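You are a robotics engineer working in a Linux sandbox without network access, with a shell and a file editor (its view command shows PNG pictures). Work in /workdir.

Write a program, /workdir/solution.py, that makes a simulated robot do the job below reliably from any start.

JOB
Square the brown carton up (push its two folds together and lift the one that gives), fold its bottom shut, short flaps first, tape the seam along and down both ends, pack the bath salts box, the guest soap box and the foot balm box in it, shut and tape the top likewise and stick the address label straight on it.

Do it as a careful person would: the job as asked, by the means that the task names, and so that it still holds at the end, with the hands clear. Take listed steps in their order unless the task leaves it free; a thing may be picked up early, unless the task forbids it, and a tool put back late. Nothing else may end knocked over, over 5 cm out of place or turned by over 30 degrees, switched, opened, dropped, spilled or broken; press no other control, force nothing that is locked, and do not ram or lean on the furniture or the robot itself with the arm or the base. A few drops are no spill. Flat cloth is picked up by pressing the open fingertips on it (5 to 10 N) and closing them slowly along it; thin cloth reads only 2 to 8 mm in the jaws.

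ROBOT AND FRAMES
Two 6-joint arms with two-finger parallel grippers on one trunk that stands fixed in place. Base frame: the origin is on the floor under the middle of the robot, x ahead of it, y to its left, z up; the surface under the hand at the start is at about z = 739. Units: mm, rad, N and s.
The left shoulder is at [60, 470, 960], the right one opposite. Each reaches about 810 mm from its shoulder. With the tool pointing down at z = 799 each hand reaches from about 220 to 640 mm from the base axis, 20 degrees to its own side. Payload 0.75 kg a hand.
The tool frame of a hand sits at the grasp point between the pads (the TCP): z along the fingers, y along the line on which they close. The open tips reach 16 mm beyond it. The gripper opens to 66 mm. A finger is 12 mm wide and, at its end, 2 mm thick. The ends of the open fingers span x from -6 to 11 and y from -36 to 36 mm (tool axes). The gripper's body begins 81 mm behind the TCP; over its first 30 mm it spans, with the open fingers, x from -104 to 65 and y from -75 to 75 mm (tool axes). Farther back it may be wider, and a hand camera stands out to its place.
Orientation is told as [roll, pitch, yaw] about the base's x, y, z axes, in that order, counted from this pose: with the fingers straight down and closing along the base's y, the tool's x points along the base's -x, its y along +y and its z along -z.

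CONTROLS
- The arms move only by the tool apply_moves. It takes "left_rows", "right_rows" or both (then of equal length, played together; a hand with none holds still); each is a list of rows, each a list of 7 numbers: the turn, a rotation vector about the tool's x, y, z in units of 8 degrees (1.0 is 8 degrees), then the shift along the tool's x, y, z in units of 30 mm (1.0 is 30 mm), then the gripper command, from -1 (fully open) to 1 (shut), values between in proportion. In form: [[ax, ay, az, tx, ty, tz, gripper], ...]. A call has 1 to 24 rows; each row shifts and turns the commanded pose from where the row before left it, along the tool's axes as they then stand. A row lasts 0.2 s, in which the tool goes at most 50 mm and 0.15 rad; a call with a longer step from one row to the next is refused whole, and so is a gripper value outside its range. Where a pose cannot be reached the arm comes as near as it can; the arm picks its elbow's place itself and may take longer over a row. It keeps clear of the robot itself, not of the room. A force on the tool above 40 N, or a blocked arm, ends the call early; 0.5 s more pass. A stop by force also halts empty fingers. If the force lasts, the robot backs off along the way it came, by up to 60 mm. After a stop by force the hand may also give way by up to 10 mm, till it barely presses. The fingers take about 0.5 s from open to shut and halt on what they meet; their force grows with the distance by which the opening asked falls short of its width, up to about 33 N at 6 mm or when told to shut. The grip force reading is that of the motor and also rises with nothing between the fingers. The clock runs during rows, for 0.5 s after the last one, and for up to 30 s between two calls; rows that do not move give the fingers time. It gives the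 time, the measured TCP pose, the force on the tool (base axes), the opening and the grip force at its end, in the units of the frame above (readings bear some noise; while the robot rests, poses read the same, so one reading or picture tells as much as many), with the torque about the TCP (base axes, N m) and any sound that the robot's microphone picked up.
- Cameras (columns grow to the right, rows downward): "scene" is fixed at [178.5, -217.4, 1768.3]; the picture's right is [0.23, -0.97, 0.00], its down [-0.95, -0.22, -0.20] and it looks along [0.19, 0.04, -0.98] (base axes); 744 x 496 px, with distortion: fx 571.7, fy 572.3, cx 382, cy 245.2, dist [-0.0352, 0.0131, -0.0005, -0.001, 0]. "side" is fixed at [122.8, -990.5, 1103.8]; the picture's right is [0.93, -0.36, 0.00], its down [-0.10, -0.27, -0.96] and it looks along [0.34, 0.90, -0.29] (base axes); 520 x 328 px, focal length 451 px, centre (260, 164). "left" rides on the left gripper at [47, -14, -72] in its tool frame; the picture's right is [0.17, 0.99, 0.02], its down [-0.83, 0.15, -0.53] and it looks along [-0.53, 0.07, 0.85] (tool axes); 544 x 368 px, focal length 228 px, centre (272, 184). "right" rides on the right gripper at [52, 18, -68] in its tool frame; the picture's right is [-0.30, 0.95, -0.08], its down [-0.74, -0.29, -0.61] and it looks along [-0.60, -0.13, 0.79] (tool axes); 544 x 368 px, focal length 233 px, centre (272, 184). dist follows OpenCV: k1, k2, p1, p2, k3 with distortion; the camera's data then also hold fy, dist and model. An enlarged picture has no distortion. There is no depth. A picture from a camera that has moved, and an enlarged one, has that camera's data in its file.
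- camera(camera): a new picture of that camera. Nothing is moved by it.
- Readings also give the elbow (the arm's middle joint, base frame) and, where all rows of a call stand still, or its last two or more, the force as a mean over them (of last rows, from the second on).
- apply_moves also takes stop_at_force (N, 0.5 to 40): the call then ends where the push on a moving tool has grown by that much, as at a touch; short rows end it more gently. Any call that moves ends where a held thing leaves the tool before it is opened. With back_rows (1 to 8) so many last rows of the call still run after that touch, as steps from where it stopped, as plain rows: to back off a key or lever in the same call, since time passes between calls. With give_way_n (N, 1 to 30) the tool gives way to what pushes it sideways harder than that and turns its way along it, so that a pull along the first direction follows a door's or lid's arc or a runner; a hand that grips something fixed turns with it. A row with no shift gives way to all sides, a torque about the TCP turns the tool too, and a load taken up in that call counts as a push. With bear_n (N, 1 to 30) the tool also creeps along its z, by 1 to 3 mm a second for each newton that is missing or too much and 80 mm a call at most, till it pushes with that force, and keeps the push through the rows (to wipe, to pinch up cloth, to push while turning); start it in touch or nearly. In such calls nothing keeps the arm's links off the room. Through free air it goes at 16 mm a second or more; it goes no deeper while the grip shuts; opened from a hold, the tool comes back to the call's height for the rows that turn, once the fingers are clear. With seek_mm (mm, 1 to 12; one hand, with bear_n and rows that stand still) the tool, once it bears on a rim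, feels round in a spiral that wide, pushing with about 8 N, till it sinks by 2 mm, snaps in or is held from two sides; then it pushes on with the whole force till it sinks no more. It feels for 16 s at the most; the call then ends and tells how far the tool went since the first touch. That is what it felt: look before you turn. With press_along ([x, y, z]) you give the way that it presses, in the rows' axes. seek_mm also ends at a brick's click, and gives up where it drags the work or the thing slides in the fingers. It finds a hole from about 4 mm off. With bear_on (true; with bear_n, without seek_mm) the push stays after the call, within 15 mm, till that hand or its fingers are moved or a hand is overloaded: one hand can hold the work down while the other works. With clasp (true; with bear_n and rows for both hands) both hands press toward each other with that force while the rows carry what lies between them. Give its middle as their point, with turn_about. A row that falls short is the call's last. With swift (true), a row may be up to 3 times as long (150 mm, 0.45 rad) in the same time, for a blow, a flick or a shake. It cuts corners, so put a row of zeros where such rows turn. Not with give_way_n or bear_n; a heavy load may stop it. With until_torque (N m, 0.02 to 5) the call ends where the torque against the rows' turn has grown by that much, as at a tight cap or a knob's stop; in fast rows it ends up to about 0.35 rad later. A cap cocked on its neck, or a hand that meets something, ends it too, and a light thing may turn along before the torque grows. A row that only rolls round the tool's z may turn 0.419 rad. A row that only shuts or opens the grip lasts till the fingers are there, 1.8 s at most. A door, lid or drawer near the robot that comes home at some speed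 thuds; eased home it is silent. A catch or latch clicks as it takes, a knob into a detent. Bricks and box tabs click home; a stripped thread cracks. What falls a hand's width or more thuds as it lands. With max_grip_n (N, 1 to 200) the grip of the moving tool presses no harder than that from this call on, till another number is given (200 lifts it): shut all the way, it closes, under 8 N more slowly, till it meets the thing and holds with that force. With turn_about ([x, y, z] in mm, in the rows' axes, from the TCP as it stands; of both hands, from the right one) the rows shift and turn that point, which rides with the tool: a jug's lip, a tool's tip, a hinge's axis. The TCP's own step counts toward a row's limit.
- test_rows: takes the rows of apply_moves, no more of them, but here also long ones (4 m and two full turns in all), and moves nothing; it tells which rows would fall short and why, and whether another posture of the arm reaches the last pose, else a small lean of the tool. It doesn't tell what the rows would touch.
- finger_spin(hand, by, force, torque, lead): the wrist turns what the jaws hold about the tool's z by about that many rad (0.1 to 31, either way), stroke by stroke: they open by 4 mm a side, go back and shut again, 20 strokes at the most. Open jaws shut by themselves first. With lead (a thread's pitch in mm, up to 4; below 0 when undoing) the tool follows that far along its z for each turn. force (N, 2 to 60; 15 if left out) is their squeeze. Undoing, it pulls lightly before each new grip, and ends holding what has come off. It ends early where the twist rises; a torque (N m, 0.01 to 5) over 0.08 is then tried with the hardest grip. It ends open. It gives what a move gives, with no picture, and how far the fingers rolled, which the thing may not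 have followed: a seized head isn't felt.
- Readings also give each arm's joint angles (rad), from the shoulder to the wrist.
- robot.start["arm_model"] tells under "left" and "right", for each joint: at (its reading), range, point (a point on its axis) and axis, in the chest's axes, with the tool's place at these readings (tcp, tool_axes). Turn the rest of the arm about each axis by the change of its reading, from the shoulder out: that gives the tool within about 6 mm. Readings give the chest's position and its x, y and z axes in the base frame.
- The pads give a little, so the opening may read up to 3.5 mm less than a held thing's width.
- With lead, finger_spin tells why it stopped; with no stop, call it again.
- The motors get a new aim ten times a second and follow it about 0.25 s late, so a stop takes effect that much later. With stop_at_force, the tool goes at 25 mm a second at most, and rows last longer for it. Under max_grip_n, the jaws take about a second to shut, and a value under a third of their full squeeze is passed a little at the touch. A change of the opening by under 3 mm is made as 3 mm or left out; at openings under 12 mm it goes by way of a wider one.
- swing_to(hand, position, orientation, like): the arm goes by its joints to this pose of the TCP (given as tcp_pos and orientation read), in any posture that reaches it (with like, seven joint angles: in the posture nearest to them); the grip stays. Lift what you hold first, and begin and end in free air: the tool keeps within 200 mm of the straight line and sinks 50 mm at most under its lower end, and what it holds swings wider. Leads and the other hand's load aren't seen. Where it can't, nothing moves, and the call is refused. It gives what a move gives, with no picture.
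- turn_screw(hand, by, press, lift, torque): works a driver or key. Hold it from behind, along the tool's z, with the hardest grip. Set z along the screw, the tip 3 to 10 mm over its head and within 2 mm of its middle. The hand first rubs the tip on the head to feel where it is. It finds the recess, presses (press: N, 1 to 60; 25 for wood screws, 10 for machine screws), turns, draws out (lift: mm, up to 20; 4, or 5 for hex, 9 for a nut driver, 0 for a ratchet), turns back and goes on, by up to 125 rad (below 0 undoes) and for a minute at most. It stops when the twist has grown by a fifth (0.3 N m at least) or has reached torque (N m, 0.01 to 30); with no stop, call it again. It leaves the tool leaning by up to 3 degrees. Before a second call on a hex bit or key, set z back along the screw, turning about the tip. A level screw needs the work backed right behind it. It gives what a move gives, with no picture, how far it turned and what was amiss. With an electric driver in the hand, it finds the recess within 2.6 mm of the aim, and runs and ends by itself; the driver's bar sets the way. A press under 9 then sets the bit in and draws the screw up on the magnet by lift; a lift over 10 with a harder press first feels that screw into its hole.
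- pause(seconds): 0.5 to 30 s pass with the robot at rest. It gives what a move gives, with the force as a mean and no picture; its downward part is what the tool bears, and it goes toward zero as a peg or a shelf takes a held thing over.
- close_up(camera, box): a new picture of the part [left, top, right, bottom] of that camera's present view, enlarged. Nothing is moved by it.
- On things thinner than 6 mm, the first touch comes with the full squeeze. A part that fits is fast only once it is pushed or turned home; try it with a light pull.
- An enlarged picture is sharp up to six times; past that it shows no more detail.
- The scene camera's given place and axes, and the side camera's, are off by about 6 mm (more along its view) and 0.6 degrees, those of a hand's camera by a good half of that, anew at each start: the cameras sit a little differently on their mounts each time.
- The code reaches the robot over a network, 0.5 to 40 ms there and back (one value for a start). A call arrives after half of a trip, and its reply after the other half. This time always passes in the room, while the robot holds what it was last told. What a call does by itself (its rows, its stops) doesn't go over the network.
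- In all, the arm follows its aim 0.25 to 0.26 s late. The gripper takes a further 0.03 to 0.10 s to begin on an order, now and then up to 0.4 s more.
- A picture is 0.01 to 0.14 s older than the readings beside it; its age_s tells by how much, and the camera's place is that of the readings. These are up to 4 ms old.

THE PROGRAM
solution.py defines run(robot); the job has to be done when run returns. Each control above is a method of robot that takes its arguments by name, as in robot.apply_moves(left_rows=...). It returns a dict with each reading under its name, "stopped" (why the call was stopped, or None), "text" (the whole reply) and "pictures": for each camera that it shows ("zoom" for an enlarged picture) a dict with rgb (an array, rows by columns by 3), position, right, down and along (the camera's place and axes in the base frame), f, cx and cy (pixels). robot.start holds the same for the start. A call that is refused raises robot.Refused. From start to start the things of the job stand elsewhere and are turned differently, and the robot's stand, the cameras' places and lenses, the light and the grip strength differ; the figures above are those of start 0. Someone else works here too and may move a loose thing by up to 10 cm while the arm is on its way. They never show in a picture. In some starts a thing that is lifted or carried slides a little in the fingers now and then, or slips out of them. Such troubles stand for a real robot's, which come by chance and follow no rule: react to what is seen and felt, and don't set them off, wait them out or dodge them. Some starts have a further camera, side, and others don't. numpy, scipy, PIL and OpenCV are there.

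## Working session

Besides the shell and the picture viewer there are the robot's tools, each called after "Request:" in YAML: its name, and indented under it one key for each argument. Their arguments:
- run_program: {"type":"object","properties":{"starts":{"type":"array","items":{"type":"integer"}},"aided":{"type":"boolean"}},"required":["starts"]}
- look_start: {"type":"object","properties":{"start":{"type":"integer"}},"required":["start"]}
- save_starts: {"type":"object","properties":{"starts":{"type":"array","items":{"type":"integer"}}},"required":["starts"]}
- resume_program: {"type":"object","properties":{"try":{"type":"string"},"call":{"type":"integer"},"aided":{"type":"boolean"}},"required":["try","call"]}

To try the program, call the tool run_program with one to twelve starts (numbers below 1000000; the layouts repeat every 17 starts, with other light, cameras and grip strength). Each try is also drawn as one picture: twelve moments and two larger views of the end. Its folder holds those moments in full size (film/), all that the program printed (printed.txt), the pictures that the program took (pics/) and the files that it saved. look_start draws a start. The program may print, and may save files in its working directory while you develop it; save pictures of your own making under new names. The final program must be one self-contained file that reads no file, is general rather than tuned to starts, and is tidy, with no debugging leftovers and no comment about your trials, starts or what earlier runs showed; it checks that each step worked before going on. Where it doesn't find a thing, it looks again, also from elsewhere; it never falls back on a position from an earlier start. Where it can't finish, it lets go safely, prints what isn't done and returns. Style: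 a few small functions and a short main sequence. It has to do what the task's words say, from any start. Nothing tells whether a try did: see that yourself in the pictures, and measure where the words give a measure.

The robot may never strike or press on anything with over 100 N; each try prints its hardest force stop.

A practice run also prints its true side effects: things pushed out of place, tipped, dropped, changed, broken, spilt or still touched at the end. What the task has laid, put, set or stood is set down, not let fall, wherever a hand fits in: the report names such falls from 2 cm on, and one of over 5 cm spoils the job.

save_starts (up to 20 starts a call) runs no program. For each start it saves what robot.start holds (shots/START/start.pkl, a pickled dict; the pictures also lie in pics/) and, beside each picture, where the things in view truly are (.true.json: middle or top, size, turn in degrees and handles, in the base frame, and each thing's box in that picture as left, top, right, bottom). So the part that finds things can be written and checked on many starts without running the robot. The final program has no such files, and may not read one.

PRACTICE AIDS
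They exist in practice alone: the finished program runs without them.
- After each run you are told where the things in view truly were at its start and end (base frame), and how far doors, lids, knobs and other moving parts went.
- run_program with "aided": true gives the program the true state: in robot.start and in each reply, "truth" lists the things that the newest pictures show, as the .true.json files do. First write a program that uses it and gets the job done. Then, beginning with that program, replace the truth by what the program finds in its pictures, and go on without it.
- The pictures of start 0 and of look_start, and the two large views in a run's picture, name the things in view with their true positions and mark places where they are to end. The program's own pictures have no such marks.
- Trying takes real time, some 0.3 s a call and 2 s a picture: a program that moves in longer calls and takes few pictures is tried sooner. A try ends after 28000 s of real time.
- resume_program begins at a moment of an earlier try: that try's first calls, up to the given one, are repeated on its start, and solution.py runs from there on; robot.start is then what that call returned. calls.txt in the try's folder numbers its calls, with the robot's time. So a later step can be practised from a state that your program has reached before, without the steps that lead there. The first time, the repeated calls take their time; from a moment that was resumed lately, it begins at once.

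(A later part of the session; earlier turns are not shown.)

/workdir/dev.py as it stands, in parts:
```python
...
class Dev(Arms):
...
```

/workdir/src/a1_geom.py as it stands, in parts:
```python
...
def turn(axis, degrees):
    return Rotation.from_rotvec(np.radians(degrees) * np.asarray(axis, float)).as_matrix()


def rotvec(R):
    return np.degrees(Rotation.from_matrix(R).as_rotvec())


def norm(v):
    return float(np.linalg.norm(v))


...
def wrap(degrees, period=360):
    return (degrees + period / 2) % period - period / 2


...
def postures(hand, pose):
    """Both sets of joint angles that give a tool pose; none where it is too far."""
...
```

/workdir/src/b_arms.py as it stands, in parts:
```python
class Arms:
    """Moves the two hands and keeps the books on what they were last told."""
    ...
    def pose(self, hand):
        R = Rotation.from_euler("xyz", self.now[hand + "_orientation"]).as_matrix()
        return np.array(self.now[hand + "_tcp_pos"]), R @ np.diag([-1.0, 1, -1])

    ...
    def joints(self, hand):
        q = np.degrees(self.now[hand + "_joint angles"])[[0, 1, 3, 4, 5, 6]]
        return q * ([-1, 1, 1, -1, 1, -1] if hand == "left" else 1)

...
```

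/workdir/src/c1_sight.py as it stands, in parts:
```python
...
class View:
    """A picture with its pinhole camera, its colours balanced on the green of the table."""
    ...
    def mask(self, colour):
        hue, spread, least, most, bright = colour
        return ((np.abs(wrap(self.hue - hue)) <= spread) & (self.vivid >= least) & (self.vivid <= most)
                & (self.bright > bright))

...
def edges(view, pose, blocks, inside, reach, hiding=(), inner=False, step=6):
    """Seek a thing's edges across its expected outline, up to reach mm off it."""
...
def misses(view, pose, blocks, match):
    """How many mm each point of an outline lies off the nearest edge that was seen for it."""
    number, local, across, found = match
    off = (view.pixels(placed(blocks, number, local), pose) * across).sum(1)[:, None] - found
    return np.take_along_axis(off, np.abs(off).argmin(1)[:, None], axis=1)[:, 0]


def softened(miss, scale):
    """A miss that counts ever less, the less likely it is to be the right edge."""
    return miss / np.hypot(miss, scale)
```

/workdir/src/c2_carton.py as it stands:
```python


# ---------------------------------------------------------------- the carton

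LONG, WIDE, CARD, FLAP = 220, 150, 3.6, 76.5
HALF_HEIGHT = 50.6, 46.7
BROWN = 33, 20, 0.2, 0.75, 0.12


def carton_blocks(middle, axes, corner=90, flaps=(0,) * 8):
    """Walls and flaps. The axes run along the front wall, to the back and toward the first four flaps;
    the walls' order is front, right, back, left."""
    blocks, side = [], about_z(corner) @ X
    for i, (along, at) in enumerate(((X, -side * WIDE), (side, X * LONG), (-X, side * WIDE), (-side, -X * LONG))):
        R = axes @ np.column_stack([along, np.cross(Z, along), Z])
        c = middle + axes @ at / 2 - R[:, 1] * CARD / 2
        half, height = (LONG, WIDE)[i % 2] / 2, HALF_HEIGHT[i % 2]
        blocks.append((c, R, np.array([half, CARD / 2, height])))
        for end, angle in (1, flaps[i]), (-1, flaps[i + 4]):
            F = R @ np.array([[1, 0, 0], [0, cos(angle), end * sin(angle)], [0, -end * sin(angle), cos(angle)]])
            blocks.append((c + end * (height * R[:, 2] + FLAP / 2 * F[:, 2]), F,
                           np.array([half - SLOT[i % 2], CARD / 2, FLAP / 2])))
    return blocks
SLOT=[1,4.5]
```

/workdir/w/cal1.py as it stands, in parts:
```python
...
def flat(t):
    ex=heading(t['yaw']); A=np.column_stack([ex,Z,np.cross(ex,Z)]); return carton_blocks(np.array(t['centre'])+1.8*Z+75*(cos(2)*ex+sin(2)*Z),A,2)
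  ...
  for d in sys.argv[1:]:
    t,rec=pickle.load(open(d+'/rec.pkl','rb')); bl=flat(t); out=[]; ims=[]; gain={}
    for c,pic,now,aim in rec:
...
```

View /workdir/w/a.png

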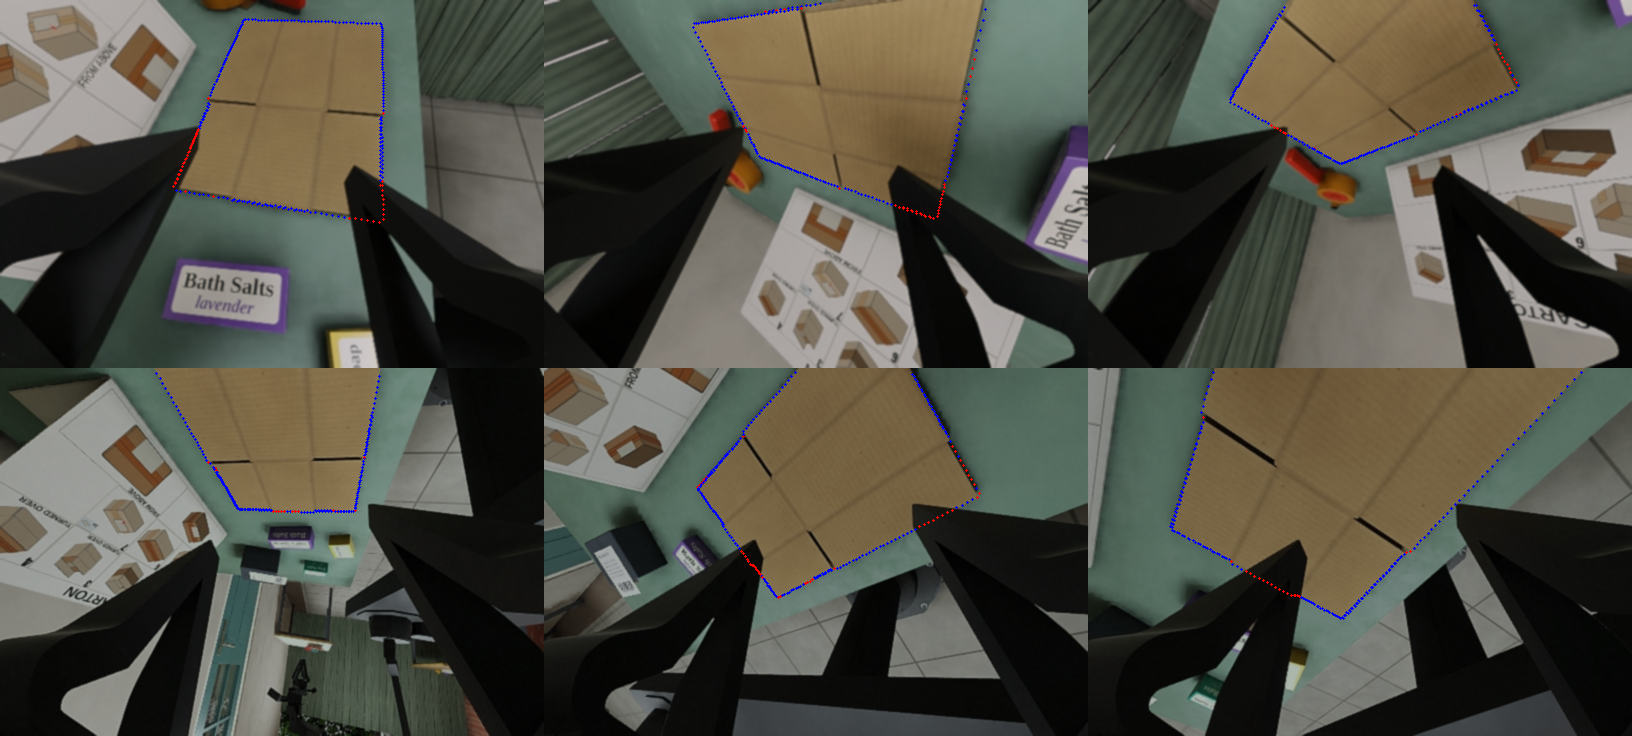

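```bash
cd /workdir && cat > w/cal2.py <<'E'
import sys; sys.path.insert(0,'/workdir'); sys.path.insert(0,'/workdir/w')
from dev import *
from cal1 import flat,draw
def axes(h,q):
    Rs=[np.eye(3)]
    for f,a in zip((about_z,about_y,about_y,about_z,about_y,about_z),q): Rs.append(Rs[-1]@f(a))
    el=SHOULDER[h]+Rs[2]@[60,0,300]; wr=el+300*Rs[3][:,2]
    return np.array([R[:,k] for R,k in zip(Rs[1:],(2,1,1,2,1,2))]),np.array([SHOULDER[h],SHOULDER[h],el,wr,wr,wr]),Rs[-1]
def grav(h,q):
    A,O,R=axes(h,q); t=np.zeros(6)
    for first,m,c in((2,.8,(O[1]+2*O[2])/3),(3,.7,(O[2]+O[3])/2),(6,.8,O[3]+R@[-10,0,90])):
        t[:first]+=(np.cross(c-O[:first],-Z*m*9.81e-3)*A[:first]).sum(1)
    return t
for d in sys.argv[1:]:
  t,rec=pickle.load(open(d+'/rec.pkl','rb')); bl=flat(t)
  for h in HANDS:
    V=[];g=None
    for c,pic,now,aim in rec:
        if c!=h: continue
        v=View(pic,g); g=v.gain; b=Arms.__new__(Arms); b.now=now; v.q=b.joints(h); v.tool=b.pose(h); v.ins=v.mask(BROWN); v.A,v.O,_=axes(h,v.q); v.g=grav(h,v.q); V.append(v)
    def tool(v,x):
        dq=x[:6]+x[12:18]*v.g+x[18:24]*np.tanh(v.g/.05)+x[24:30]*sin(v.q)+x[30:36]*cos(v.q)
        return v.tool[0]+np.radians(dq)@np.cross(v.A,v.tool[0]-v.O)+x[36:39],turn(dq@v.A+x[39:42],1)@v.tool[1]
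    def P(v,x):
        p,R=tool(v,x); D=R@v.tool[1].T
        return p+D@(v.pose[0]-v.tool[0])+R@x[6:9],D@v.pose[1]@turn(x[9:12],1)
    S=np.r_[[1.]*6,[3]*3,[.4]*3,[.3]*3,[1.5]*3,[.5]*6,[.5]*12,[3]*3,[.3]*3]; x=np.zeros(42)
    for name,idx,reaches in(('off',np.r_[:12],(25,10,4)),('sag',np.r_[:18],(6,4)),('+lash',np.r_[:24],(4,)),('+sin',np.r_[:36],(4,)),('+base',np.r_[:42],(4,))):
        def full(y): z=x.copy(); z[idx]=y; return z
        for reach in reaches:
            M=[edges(v,P(v,x),bl,v.ins,reach,step=12) for v in V]
            x=full(optimize.least_squares(lambda y:np.concatenate([softened(misses(v,P(v,full(y)),bl,m),reach/2) for v,m in zip(V,M)]+[y/S[idx]*.5]),x[idx],max_nfev=12).x)
        e=np.concatenate([misses(v,P(v,x),bl,m) for v,m in zip(V,M)]); e=e[np.abs(e)<5]; Rr=[]
        for v,m in zip(V,M):
            p0,R0=P(v,x); tp=tool(v,x)[0]; Q=lambda y:(tp+y[:3]+turn(y[3:],1)@(p0-tp),turn(y[3:],1)@R0)
            Rr.append(optimize.least_squares(lambda y:np.r_[softened(misses(v,Q(y),bl,m),2),y/[3,3,3,1,1,1]*.5],np.zeros(6)).x)
        print(d[-7:],h,name,'edge rms %.2f'%e.std(),'resid',np.sqrt(np.mean(np.square(Rr),0)).round(2).tolist())
        if name in('sag','+lash'): print('   ',*[x[i:i+6].round(2).tolist() for i in(0,6,12,18)],'raw',np.sqrt(np.mean([np.r_[tool(v,x)[0]-v.tool[0],norm(rotvec(tool(v,x)[1]@v.tool[1].T))]**2 for v in V],0)))
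E
time python3 w/cal2.py runs/056_start13 runs/056_start8 2>&1 | cut -c1-220
```

```text
start13 left off edge rms 0.93 resid [1.12, 1.36, 1.02, 0.16, 0.12, 0.14]
start13 left sag edge rms 0.90 resid [0.98, 1.32, 0.89, 0.17, 0.11, 0.14]
    [-0.5, 0.38, -0.1, 1.39, 0.1, -1.12] [5.7, -0.97, -3.03, -0.3, 0.1, -0.19] [0.0, -0.03, -0.05, -0.02, -0.15, 0.03] [0.0, 0.0, 0.0, 0.0, 0.0, 0.0] raw [2.4 1.8 1.9 1.1]
start13 left +lash edge rms 0.89 resid [0.97, 1.39, 0.9, 0.17, 0.11, 0.11]
    [-0.5, 0.34, -0.12, 1.38, 0.09, -1.13] [5.68, -1.05, -3.26, -0.28, 0.1, -0.18] [-0.0, -0.03, -0.04, 0.1, -0.12, -0.05] [-0.0, 0.09, -0.03, -0.05, -0.02, -0.02] raw [2.4 1.9 2.  1.1]
start13 left +sin edge rms 0.88 resid [1.06, 1.28, 0.96, 0.16, 0.11, 0.14]
start13 left +base edge rms 0.86 resid [0.91, 1.1, 0.86, 0.15, 0.11, 0.14]
start13 right off edge rms 1.17 resid [2.04, 1.98, 1.27, 0.24, 0.39, 0.18]
start13 right sag edge rms 0.94 resid [1.38, 1.84, 1.05, 0.19, 0.32, 0.14]
    [-0.23, -1.43, 0.92, 1.39, -1.88, 0.33] [-1.74, -2.95, -0.87, 0.1, -0.23, 0.01] [-0.0, 0.14, 0.03, 0.57, 0.1, 3.3] [0.0, 0.0, 0.0, 0.0, 0.0, 0.0] raw [1.5 3.  1.8 2.2]
start13 right +lash edge rms 0.95 resid [1.37, 1.88, 1.0, 0.19, 0.31, 0.14]
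    [-0.23, -1.21, 0.76, 1.38, -1.9, 0.36] [-1.78, -2.78, -0.61, 0.1, -0.24, -0.02] [-0.0, 0.14, 0.04, 0.37, 0.05, 0.99] [-0.0, -0.3, 0.19, 0.04, 0.01, 0.24] raw [1.5 2.9 1.6 2.3]
start13 right +sin edge rms 0.90 resid [1.26, 1.8, 0.99, 0.2, 0.29, 0.14]
start13 right +base edge rms 0.83 resid [0.93, 1.63, 0.91, 0.2, 0.23, 0.15]
_start8 left off edge rms 0.92 resid [0.61, 1.8, 0.73, 0.18, 0.15, 0.09]
_start8 left sag edge rms 0.90 resid [0.59, 1.81, 0.7, 0.19, 0.13, 0.08]
    [-0.51, -0.24, 0.37, 0.74, -0.92, -0.3] [0.82, 1.88, -3.14, 0.14, 0.02, -0.36] [0.0, 0.0, -0.05, 0.24, 0.08, 0.35] [0.0, 0.0, 0.0, 0.0, 0.0, 0.0] raw [2.2 3.2 2.5 1.1]
_start8 left +lash edge rms 0.90 resid [0.61, 1.86, 0.73, 0.19, 0.13, 0.08]
    [-0.51, -0.18, 0.29, 0.74, -0.91, -0.3] [0.92, 1.91, -3.1, 0.12, 0.01, -0.36] [0.0, 0.0, -0.05, 0.26, 0.05, 0.29] [0.0, -0.04, 0.07, -0.0, 0.01, -0.0] raw [2.2 3.2 2.5 1.1]
_start8 left +sin edge rms 0.87 resid [0.71, 1.73, 0.75, 0.2, 0.13, 0.09]
_start8 left +base edge rms 0.84 resid [0.56, 1.33, 0.64, 0.15, 0.11, 0.08]
_start8 right off edge rms 1.21 resid [2.17, 2.21, 1.29, 0.24, 0.34, 0.23]
_start8 right sag edge rms 0.96 resid [1.55, 2.14, 1.2, 0.21, 0.23, 0.23]
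    [-1.11, 0.68, -0.28, 1.79, 1.98, -4.24] [2.24, -4.23, -5.36, -0.37, 1.35, -1.67] [0.0, -0.06, -0.13, -0.41, 0.1, -1.41] [0.0, 0.0, 0.0, 0.0, 0.0, 0.0] raw [3.9 4.6 3.  3.6]
_start8 right +lash edge rms 0.96 resid [1.55, 2.19, 1.22, 0.21, 0.23, 0.24]
    [-1.12, 0.59, -0.25, 1.79, 1.99, -4.25] [2.25, -4.16, -5.58, -0.37, 1.34, -1.68] [0.0, -0.07, -0.12, -0.32, 0.01, 0.05] [-0.0, 0.15, -0.06, -0.04, 0.02, -0.11] raw [3.9 4.6 2.9 3.6]
_start8 right +sin edge rms 0.88 resid [1.55, 2.14, 1.1, 0.19, 0.23, 0.24]
_start8 right +base edge rms 0.86 resid [1.61, 2.05, 1.24, 0.19, 0.25, 0.24]
real	0m23.263s
user	0m37.473s
sys	0m0.172s
```

```bash
cd /workdir
cat > w/fit.py <<'E'
import sys; sys.path.insert(0,'/workdir')
from dev import *
exec(open('w/cal2.py').read().split('for d in')[0].split('draw\n')[1])
im=np.full((600,1500,3),255,np.uint8)
for si,f in enumerate(sorted(glob.glob('/workdir/runs/056*/hist.pkl'))):
  H=pickle.load(open(f,'rb'))
  for hi,h in enumerate(HANDS):
    prev=None; D=[]
    for k in sorted(H):
        b=Dev.__new__(Dev); b.__dict__.update(pickle.loads(H[k])); q=b.joints(h)
        if prev and norm(q-prev.joints(h))>5 and postures(h,b.aim[h]):
            qa=min((q+wrap(x-q) for x in postures(h,b.aim[h])),key=lambda x:norm(x-q)); A,O,_=axes(h,q); p=b.pose(h)[0]
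            if norm(qa-q)>.3: D.append([qa-q,q-prev.joints(h),grav(h,q),np.cross(A,p-O)@b.now[h+'_force']/1000+A@b.now[h+'_moment']])
        prev=b
    D=np.array(D); o=[]
    for j in range(6):
        e,d,g,t=D[:,:,j].T; A=np.column_stack([np.tanh(d),g,1+0*g]); r=optimize.least_squares(lambda x:np.r_[A@x-e,x*.1],[0,0,0],loss='soft_l1',f_scale=.1)
        o.append('%.2f %.2f %.2f (%.2f) k%.2f|'%(*r.x,r.fun.std(),np.polyfit(e,t,1)[0]))
        ox,oy=125+250*j,150+300*hi; cv2.line(im,(ox-120,oy),(ox+120,oy),(0,0,0))
        for v in range(-2,3): cv2.line(im,(ox-5,oy-v*55),(ox+5,oy-v*55),(0,0,0))
        for a,c in zip(d,e): cv2.circle(im,(int(ox+22*np.arcsinh(a)),int(oy-55*c)),2,[(255,0,0),(0,0,255),(0,150,0)][si],-1)
    print(f[-12:-9],h[0],*o)
cv2.imwrite('/workdir/w/a.png',im)
E
python3 w/fit.py
```

```text
rt1 l -0.08 -0.00 -0.03 (0.24) k0.81| 0.07 0.01 0.07 (0.29) k-0.81| -0.18 -0.24 0.73 (0.44) k0.05| -0.05 0.05 -0.11 (0.43) k0.05| -0.03 0.14 -0.29 (0.34) k-0.63| 0.05 -6.99 -0.15 (0.31) k-0.01|
rt1 r 0.01 0.00 0.20 (0.22) k0.23| 0.57 -0.12 0.42 (0.36) k0.03| 0.30 -0.14 0.37 (0.46) k-1.62| 0.15 0.91 -0.24 (0.45) k-0.02| 0.25 0.28 0.02 (0.32) k0.92| 0.19 0.31 0.19 (0.55) k-0.01|
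t13 l -0.11 0.00 -0.03 (0.20) k0.89| -0.02 -0.07 0.47 (0.46) k-0.20| -0.02 0.04 -0.15 (0.64) k-0.18| -0.07 -0.16 -0.13 (0.46) k-0.05| 0.04 -0.68 -0.06 (0.38) k-0.68| -0.11 -0.87 -0.08 (0.44) k0.00|
t13 r 0.02 0.00 0.14 (0.35) k0.12| 0.49 -0.04 -0.09 (0.55) k-0.10| 0.25 -0.39 1.04 (0.55) k-1.10| 0.10 1.49 -0.36 (0.37) k-0.14| 0.04 0.94 0.12 (0.27) k0.34| 0.03 0.53 0.39 (0.39) k-0.03|
rt8 l -0.09 0.00 0.02 (0.17) k0.64| -0.01 -0.12 0.97 (0.20) k-0.34| -0.18 -0.80 2.34 (0.35) k0.05| -0.07 0.82 -0.60 (0.52) k0.08| -0.09 -0.04 0.05 (0.27) k-0.67| 0.13 -0.90 0.04 (0.39) k-0.04|
rt8 r -0.00 0.00 0.29 (0.30) k0.51| 0.52 -0.07 0.29 (0.33) k0.02| 0.23 0.45 -1.70 (0.43) k-2.17| 0.05 0.97 -0.31 (0.81) k0.04| 0.25 0.77 -0.08 (0.28) k0.34| -0.04 -2.17 0.37 (0.62) k0.01|
```

View /workdir/w/a.png

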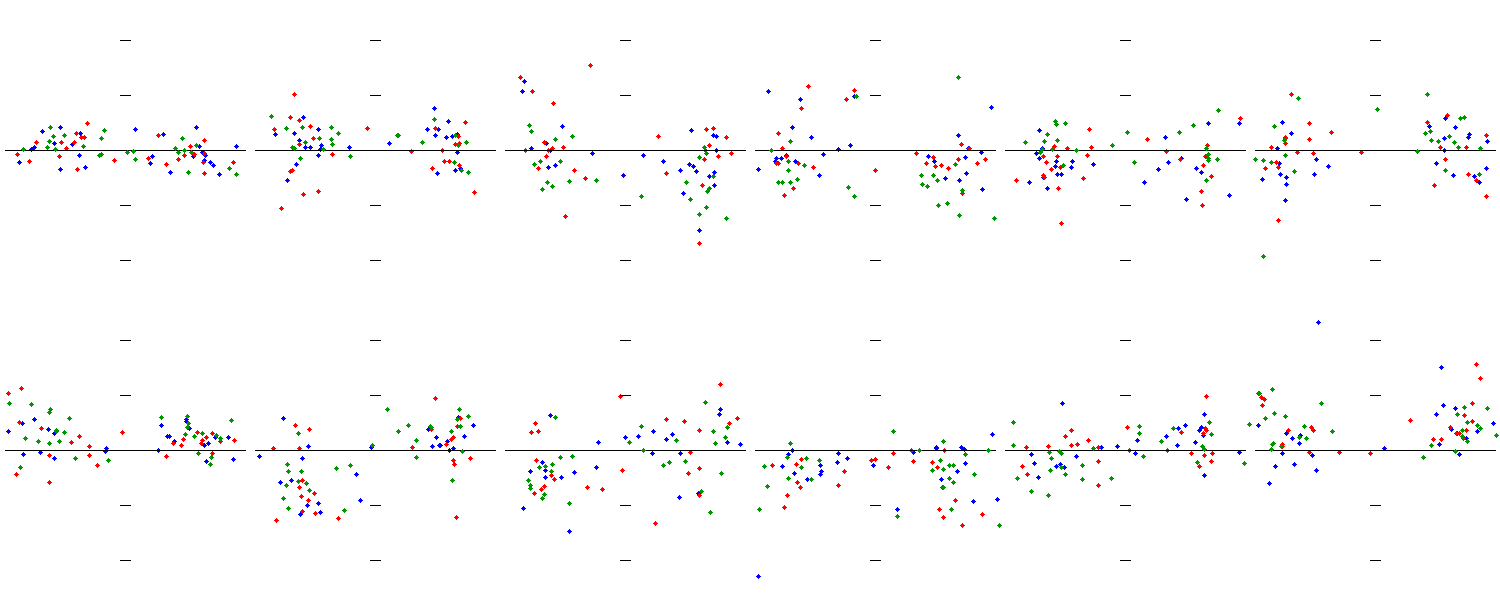

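View /workdir/w/lay.png

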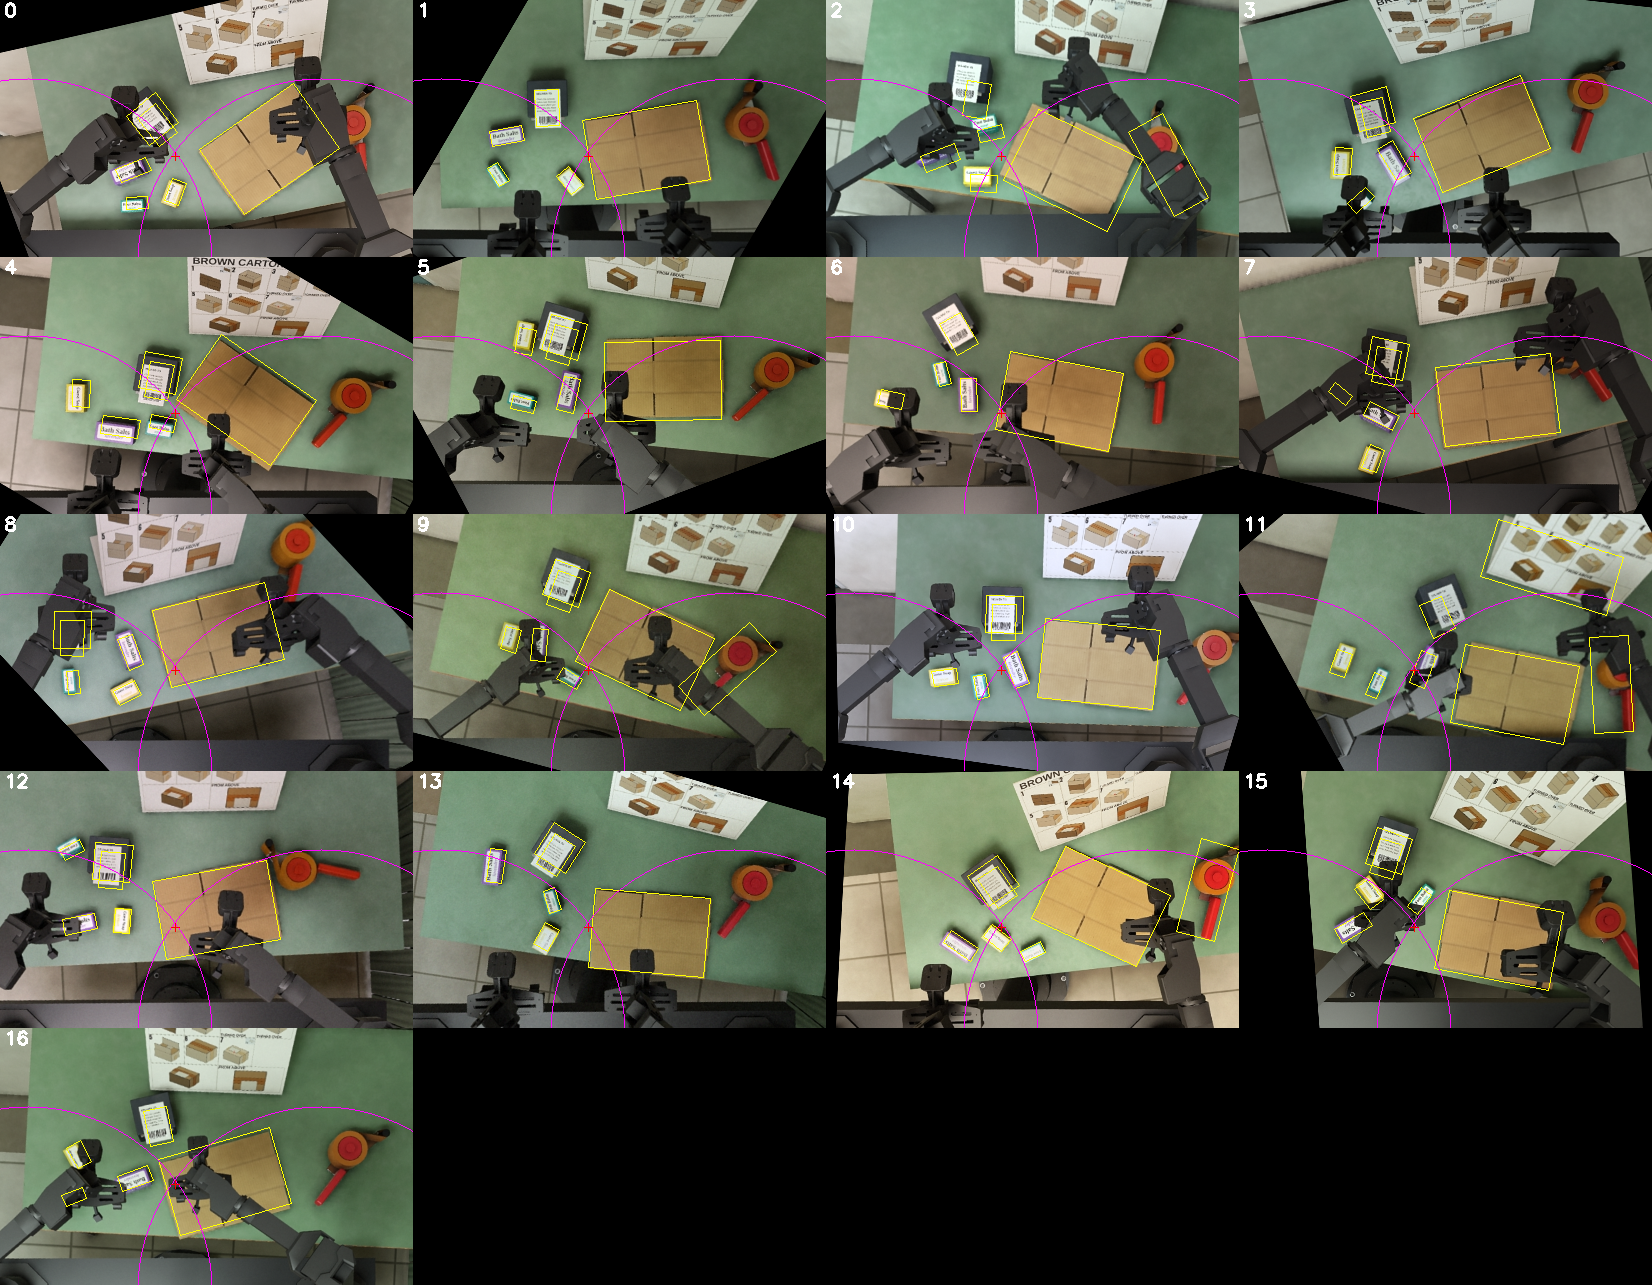

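```bash
cd /workdir; for r in 023 026 027; do echo "## $r"; sed -n '3,$p' runs/${r}_start8/solution.py; done
```

```text
## 023
from dev import *
def body(b):
    o,ex,ey,zr=[b.v[k] for k in('o','ex','ey','zr')]
    def arc(th,t=5,dx=-12,dz=-16): return tips_at(o+(110+150*cos(th)+dx)*ex-10*ey+max(150*sin(th)+zr+7+dz,5)*Z,leaning(-ex,t))
    def go(a,c,speed=60):
        b.move(None,[arc(x) for x in np.linspace(a,c,int(abs(a-c)/12)+2)[1:]],speed=speed); d=b.tips('right')-o
        b.angles(c,'->',d@ex,d[2],'F',np.dot(b.now['right_force'],ex),b.now['right_force'][2])
    a=45
    for goal in 65,95,125,155:
        go(a,goal)
        for c in np.linspace(goal,goal*0.25,4)[1:]:
            go(goal if c>goal*.7 else a,c,40); a=c
            if b.truth['left wall']['now']>c+3: break
        b.shift(None,45*ex,speed=25); b.angles('free')
        a=b.truth['left wall']['now']; b.move(None,arc(a,dx=25))
run=harness(body,('021_start8',14))
## 026
from dev import *
def frame(b):
    t=b.truth['brown carton']; ex=heading(t['yaw']); return np.array(t['centre'])-2*Z,ex,np.cross(Z,ex)
def body(b):
    o,ex,ey=frame(b); T=o[2]; b.v['T']=T
    b.shift(-40*ey+60*Z,50*ex+60*Z); b.angles()
    th=b.truth['left wall']['now']; w=cos(th)*ex+sin(th)*Z
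    top=o+2*Z+150*w; M=o+2*Z+75*w; C=np.array([400,-130,T+127])
    best=None
    for s in (1,-1):
        R=np.column_stack([np.cross(s*Z,ey),s*Z,ey]); g=top-53*ey
        def at(c,a,yaw=0):
            Q=turn(Z,yaw)@turn(ex,-a); return c+Q@(g-M),Q@R
        P=[(g-110*ey,R),(g,R),at(M+40*Z-25*ey,10),at(np.r_[((M+C)/2)[:2],T+175],45),at(C+35*Z,90),at(C,90)]
        q,room=best_posture('right',P); b.say(s,q,room)
        if best is None or room>best[0]: best=room,P
    P=best[1]
    b.reach(left=(np.array([330,250,1000.]),leaning(heading(-40),0)),right=P,height=1050); b.settle(right=P[0]); off=b.aim['right'][0]-P[0][0]; b.show('right')
    b.move(right=shifted(P[1],off),speed=100); b.settle(right=P[1]); b.angles(); b.zoom('side',g,250)
    b.jaws(right=0); b.show('right'); b.angles()
    for k in (2,3,4,5):
        b.move(right=P[k],speed=120); b.angles(k); b.show('right')
        if k in(4,): b.zoom('side',C,300)
    b.zoom('scene',C,250)
run=harness(body,('023_start8',31))
## 027
from dev import *
def body(b):
    C,ex,n,up,th=tcarton(b); T=b.v['T']; b.say(C,ex,n,up,th,b.aim['right'][1][:,0])
    ex=heading(bearing(ex)); n=np.cross(Z,ex)
    BL=np.array(b.truth['back wall']['centre'])-110*ex
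    def push(t,out=3):
        p=BL-125*(cos(t)*ex+sin(t)*n)+out*(-sin(t)*ex+cos(t)*n)+25*Z
        return tips_at(p,leaning(heading(bearing(ex)+np.interp(t,[66,160],[5,38])),65,0))
    P=[push(th,40)]+[push(t) for t in range(70,171,20)]
    b.say(best_posture('left',P),[hgap(b,p) for p in P],[(p[0]-200*p[1][:,2]).round() for p in P[-1:]])
    b.reach(left=P,height=1060)
    b.move(left=P[1:4],speed=100); b.angles(110); b.show()
    for k in (4,5,6): b.move(left=P[k],speed=100); b.angles(k); b.show('left')
    b.zoom('scene',C,250)
    b.move(left=P[::-1],speed=120); b.angles('rel')
    b.call('pause',seconds=10); b.move(left=P[0]); b.angles('10s')
    b.zoom('scene',C,250)
run=harness(body,('026_start8',45))
```

```bash
cd /workdir
for r in 021 034 035 041 043; do echo "## $r"; sed -n '4,$p' runs/${r}_start8/solution.py | cut -c1-260; done
```

```text
## 021
def frame(b):
    t=b.truth['brown carton']; ex=heading(t['yaw']); return np.array(t['centre'])-2*Z,ex,np.cross(Z,ex)
def body(b):
    o,ex,ey=frame(b)
    P=o-15*ex-124*ey
    RL=leaning(heading(-8),45,-90)
    Rr=tips_at(o+282*ex+15*Z,leaning(-ex,8))
    b.reach([tips_at(P+70*Z,RL),tips_at(P,RL)],[shifted(Rr,70*Z),Rr],height=950,left_width=0)
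    for y,z in (-100,790),(-100,740),(-250,740):
        a=b.aim['right']; w=[a,(a[0]+100*Z,a[1])]+[(np.array([290.-5*k,y,z]),leaning(X,0,90)) for k in range(23)]
        r=b.call('test_rows',right_rows=[np.r_[rotvec(a[1].T@c[1])/8,a[1].T@(c[0]-a[0])/30,-1].tolist() for a,c in zip(w,w[1:])])
        b.say(y,z,r['text'][:120].replace('\n',' '))
    def probe(s):
        assert b.move([shifted(b.aim['left'],25*Z),tips_at(P+(s-10)*ey+22*Z,RL),tips_at(P+s*ey+22*Z,RL),tips_at(P+s*ey+8*Z,RL),tips_at(P+s*ey-2*Z,RL),tips_at(P+s*ey-10*Z,RL)])
        d=b.tips('left')-P; b.say('probe',s,d@ey,d[2]); return d[2]
    z0=probe(-18); s=-4
    for k in range(10):
        h=probe(s)-z0
        if 1.8<h<5: break
        s+=3 if h<=1.8 else -2
    b.shift(-8*Z,speed=30)
    b.move(None,Rr); b.settle(None,Rr); b.shift(None,-22*Z,speed=30); zr=b.tips('right')[2]-o[2]; b.say('zr',zr); b.v.update(o=o,ex=ex,ey=ey,zr=zr)
    def arc(th,t,pre=20): return tips_at(o+(110+(150-pre)*cos(th))*ex+((150-pre)*sin(th)+zr+7)*Z,leaning(-ex,t))
    def go(*p):
        b.move(None,[arc(*x) for x in p],speed=60); d=b.tips('right')-o; l=b.tips('left')-o
        b.angles(p[-1],'->',d@ex,d[2],'L',l@ex,l@ey,l[2],'F',np.dot(b.now['right_force'],ex),b.now['right_force'][2])
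    go((0,8,-20),(0,8));go((15,8),(30,8));go((45,0))
    assert b.truth['left wall']['now']>20
    go((60,-8,25)); go((75,-18,30)); go((90,-25,35))
    b.zoom('side',o+75*ex+60*Z,280)
    go((105,-30,35)); go((120,-33,32)); go((130,-35,30))
    b.zoom('side',o+75*ex+60*Z,280)
    go((110,-30,25),(90,-25,15),(85,-25,-30))
    b.call('pause',seconds=5); b.angles()
run=harness(body)
## 034
def body(b):
    C,ex,n,up,th=tcarton(b); ex=heading(bearing(ex)); n=np.cross(Z,ex); i=-heading(bearing(ex)+th-90)
    def pinch(H,a,r,roll):
        Q=turn(np.cross(Z,i),a); return tips_at(H+r*Q@Z,Q@leaning(i,0,roll))
    H=C+110*ex+46.7*Z; H2=H+[5,50,0]
    Ps=[[pinch(H,0,100,s),pinch(H,0,30,s),pinch(H+12*Z,0,30,s),pinch(H2+12*Z,0,30,s),pinch(H2,0,30,s)]+[pinch(H2,a,30,s) for a in(15,30,45)] for s in(90,-90)]
    P=max(Ps,key=lambda P:best_posture('right',P)[1]); b.say(best_posture('right',P))
    b.reach(left=(np.array([330,200,1050.]),leaning(heading(-45),20)),right=P,right_width=50); b.move(right=P[1]); b.settle(right=P[1]); b.jaws(right=0); b.angles('pinched')
    for p in P[2:]:
        assert b.move(right=p,speed=100); b.angles(b.now['right_moment']); b.show('right')
    b.zoom('side',C,300)
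    b.jaws(right=66); b.angles('open'); b.move(right=pinch(H2,40,100,90 if P is Ps[0] else -90)); b.angles('rel')
    C,ex,n,up,th=tcarton(b); ex=heading(bearing(ex)); n=np.cross(Z,ex); b.say(C,ex,up)
    def fl(s,a,out=3):
        r=np.interp(a,[45,90,120],[55,45,25])
        i=s*ex; p=C-110*i+46.7*Z+r*(cos(a)*Z+sin(a)*i)+out*(sin(a)*Z-cos(a)*i)
        return tips_at(p,leaning(i,np.interp(a,[0,90],[30,5]),180))
    A=list(range(0,121,15))
    L=[fl(1,0,25)]+[fl(1,a) for a in A]; R=[fl(-1,0,25)]+[fl(-1,a) for a in A]
    b.say(best_posture('left',L),best_posture('right',R),[hgap(b,l,r) for l,r in zip(L,R)])
    b.reach(right=R,height=1070,right_width=66); b.reach(L,height=1070,left_width=66); b.settle(L[0],R[0]); b.angles()
    for k in range(2,8):
        assert b.move(L[k],R[k],speed=60); b.angles('cmd',A[k-1]); b.show()
        if k in(7,): b.zoom('scene',C+60*Z,200)
    b.shift(90*Z-30*ex,90*Z+30*ex); b.angles('rel')
    b.zoom('scene',C+60*Z,200)
run=harness(body,('031_start8',59))
## 035
def body(b):
    C,ex,n,up,th=tcarton(b); ex=heading(bearing(ex)-4); n=np.cross(Z,ex); b.say(C,ex,up)
    def fl(s,a,out=3):
        r=np.interp(a,[45,90,120],[55,45,30])
        i=s*ex; p=C-110*i+46.7*Z+r*(cos(a)*Z+sin(a)*i)+out*(sin(a)*Z-cos(a)*i)
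        return tips_at(p,leaning(i,np.interp(a,[0,90],[30,15 if s>0 else 0]),180 if s<0 else -90))
    A=list(range(0,151,15))
    L=[fl(1,0,25)]+[fl(1,a) for a in A]; R=[fl(-1,0,25)]+[fl(-1,a) for a in A]
    b.grip['left']=1.
    b.say(best_posture('left',L),best_posture('right',R),[hgap(b,l,r) for l,r in zip(L,R)])
    b.reach(L,height=1070,left_width=0); b.settle(L[0],R[0]); b.angles()
    for k in range(2,8):
        assert b.move(L[k],R[k],speed=60); b.angles('cmd',A[k-1])
        if k in(7,): b.zoom('scene',C+60*Z,200); b.show()
    b.move(L[3],R[3]); b.angles('rel')
    for k in (7,9,11):
        assert b.move(L[k],R[k],speed=100); b.angles('cmd',A[k-1]); b.show()
    b.zoom('scene',C+60*Z,200)
    b.move(L[3],R[3]); b.angles('rel')
    b.zoom('scene',C+60*Z,200)
run=harness(body,('034_start8',73))
## 041
def over(b,amax):
    C,ex,n,up,th=tcarton(b); ex=heading(bearing(ex)); n=np.cross(Z,ex)
    def fl(s,a,out=3):
        r=np.interp(a,[45,90,120],[50,42,28])
        i=s*ex; p=C-108*i+46.7*Z+r*(cos(a)*Z+sin(a)*i)+out*(sin(a)*Z-cos(a)*i)
        return tips_at(p,leaning(i,np.interp(a,[45,120],[20,8 if s>0 else 0]),-90*s))
    A=list(range(45,amax+1,15))
    L=[fl(1,45,25)]+[fl(1,a) for a in A]; R=[fl(-1,45,25)]+[fl(-1,a) for a in A]
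    b.reach([shifted(L[0],50*Z)]+L,[shifted(R[0],50*Z)]+R,height=1070,left_width=0,right_width=0); b.move(L[0],R[0]); b.settle(L[0],R[0])
    b.move(L[1:4],R[1:4]); b.move(right=R[4:]); b.angles('R'); b.move(left=L[4:]); b.shift(right=-10*Z); b.call('pause',seconds=5); b.shift(0*Z); b.angles('over',amax); b.show(); b.move(left=L[3]); b.move(L[0],R[0]); b.shift(50*Z-15*ex,50*Z+15*ex); b.angles('r
def longs(b):
    C,ex,n,up,th=tcarton(b); ex=heading(bearing(ex)); n=np.cross(Z,ex)
    def fl(s,a,out=3):
        r=np.interp(a,[45,90],[62,48])
        i=s*n; p=C-75*i+50.5*Z+r*(cos(a)*Z+sin(a)*i)+out*(sin(a)*Z-cos(a)*i)
        if s>0: return tips_at(p,leaning(i,40,0))
        return tips_at(p-10*ex,leaning(heading(-92),45,0))
    A=list(range(0,106,15))
    L=[fl(-1,0,22)]+[fl(-1,a,-25*cos(min(a,90))) for a in A]; R=[fl(1,0,22)]+[fl(1,a) for a in A]
    b.reach(L,R,height=1070,right_width=66); b.settle(L[0],R[0])
    for k in range(2,9):
        assert b.move(L[k],R[k],speed=80); b.angles('cmd',A[k-1])
        if k==3 and b.truth['front bottom flap']['now']+b.truth['back bottom flap']['now']<30:
            b.show(); b.move(L[0],R[0]); b.shift(40*Z,40*Z); return False
    b.show(); b.zoom('scene',C+60*Z,200)
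    return True
def body(b):
    ex=heading(-52)
    for k in range(9):
        b.shift(right=-3*Z+2*ex); b.angles('deeper')
        if b.truth['right bottom flap']['now']>146: break
    b.show(); b.call('pause',seconds=6)
    b.shift(22*Z+10*ex,22*Z-10*ex); b.shift(25*Z,30*Z); b.angles('rel')
    b.shift(40*Z-30*ex,80*Z+10*ex); b.angles('later')
    if not longs(b):
        over(b,180); longs(b)
run=harness(body,('038_start8',97))
## 043
def body(b):
    C,ex,n,up,th=tcarton(b); ex=heading(bearing(ex)); n=np.cross(Z,ex); RL=leaning(heading(-92),45,0); F=np.array([ex,n,Z])
    def rep(t): b.angles(t,F@(b.tips('left')-C),F@(b.tips('right')-C),F@b.now['left_force'])
    b.move(left=tips_at(C+60*Z-25*ex+5*n,RL),speed=60); rep(1)
    b.move(left=tips_at(C+25*Z-25*ex+14*n,RL),speed=60); rep(2)
    b.call('pause',seconds=5); b.zoom('scene',C+60*Z,200)
    for k in range(3):
        y=(b.tips('left')-C)@n
        b.grip['left']=max(-1,1-(k+1)*1.); b.shift(left=-n*np.clip(y,-14,14),rest=2); rep('open')
    b.shift(right=60*Z-60*n+30*ex); rep('free')
    b.zoom('scene',C+60*Z,200); b.say(b.truth['red tape gun'])
run=harness(body,('042_start8',128))
```

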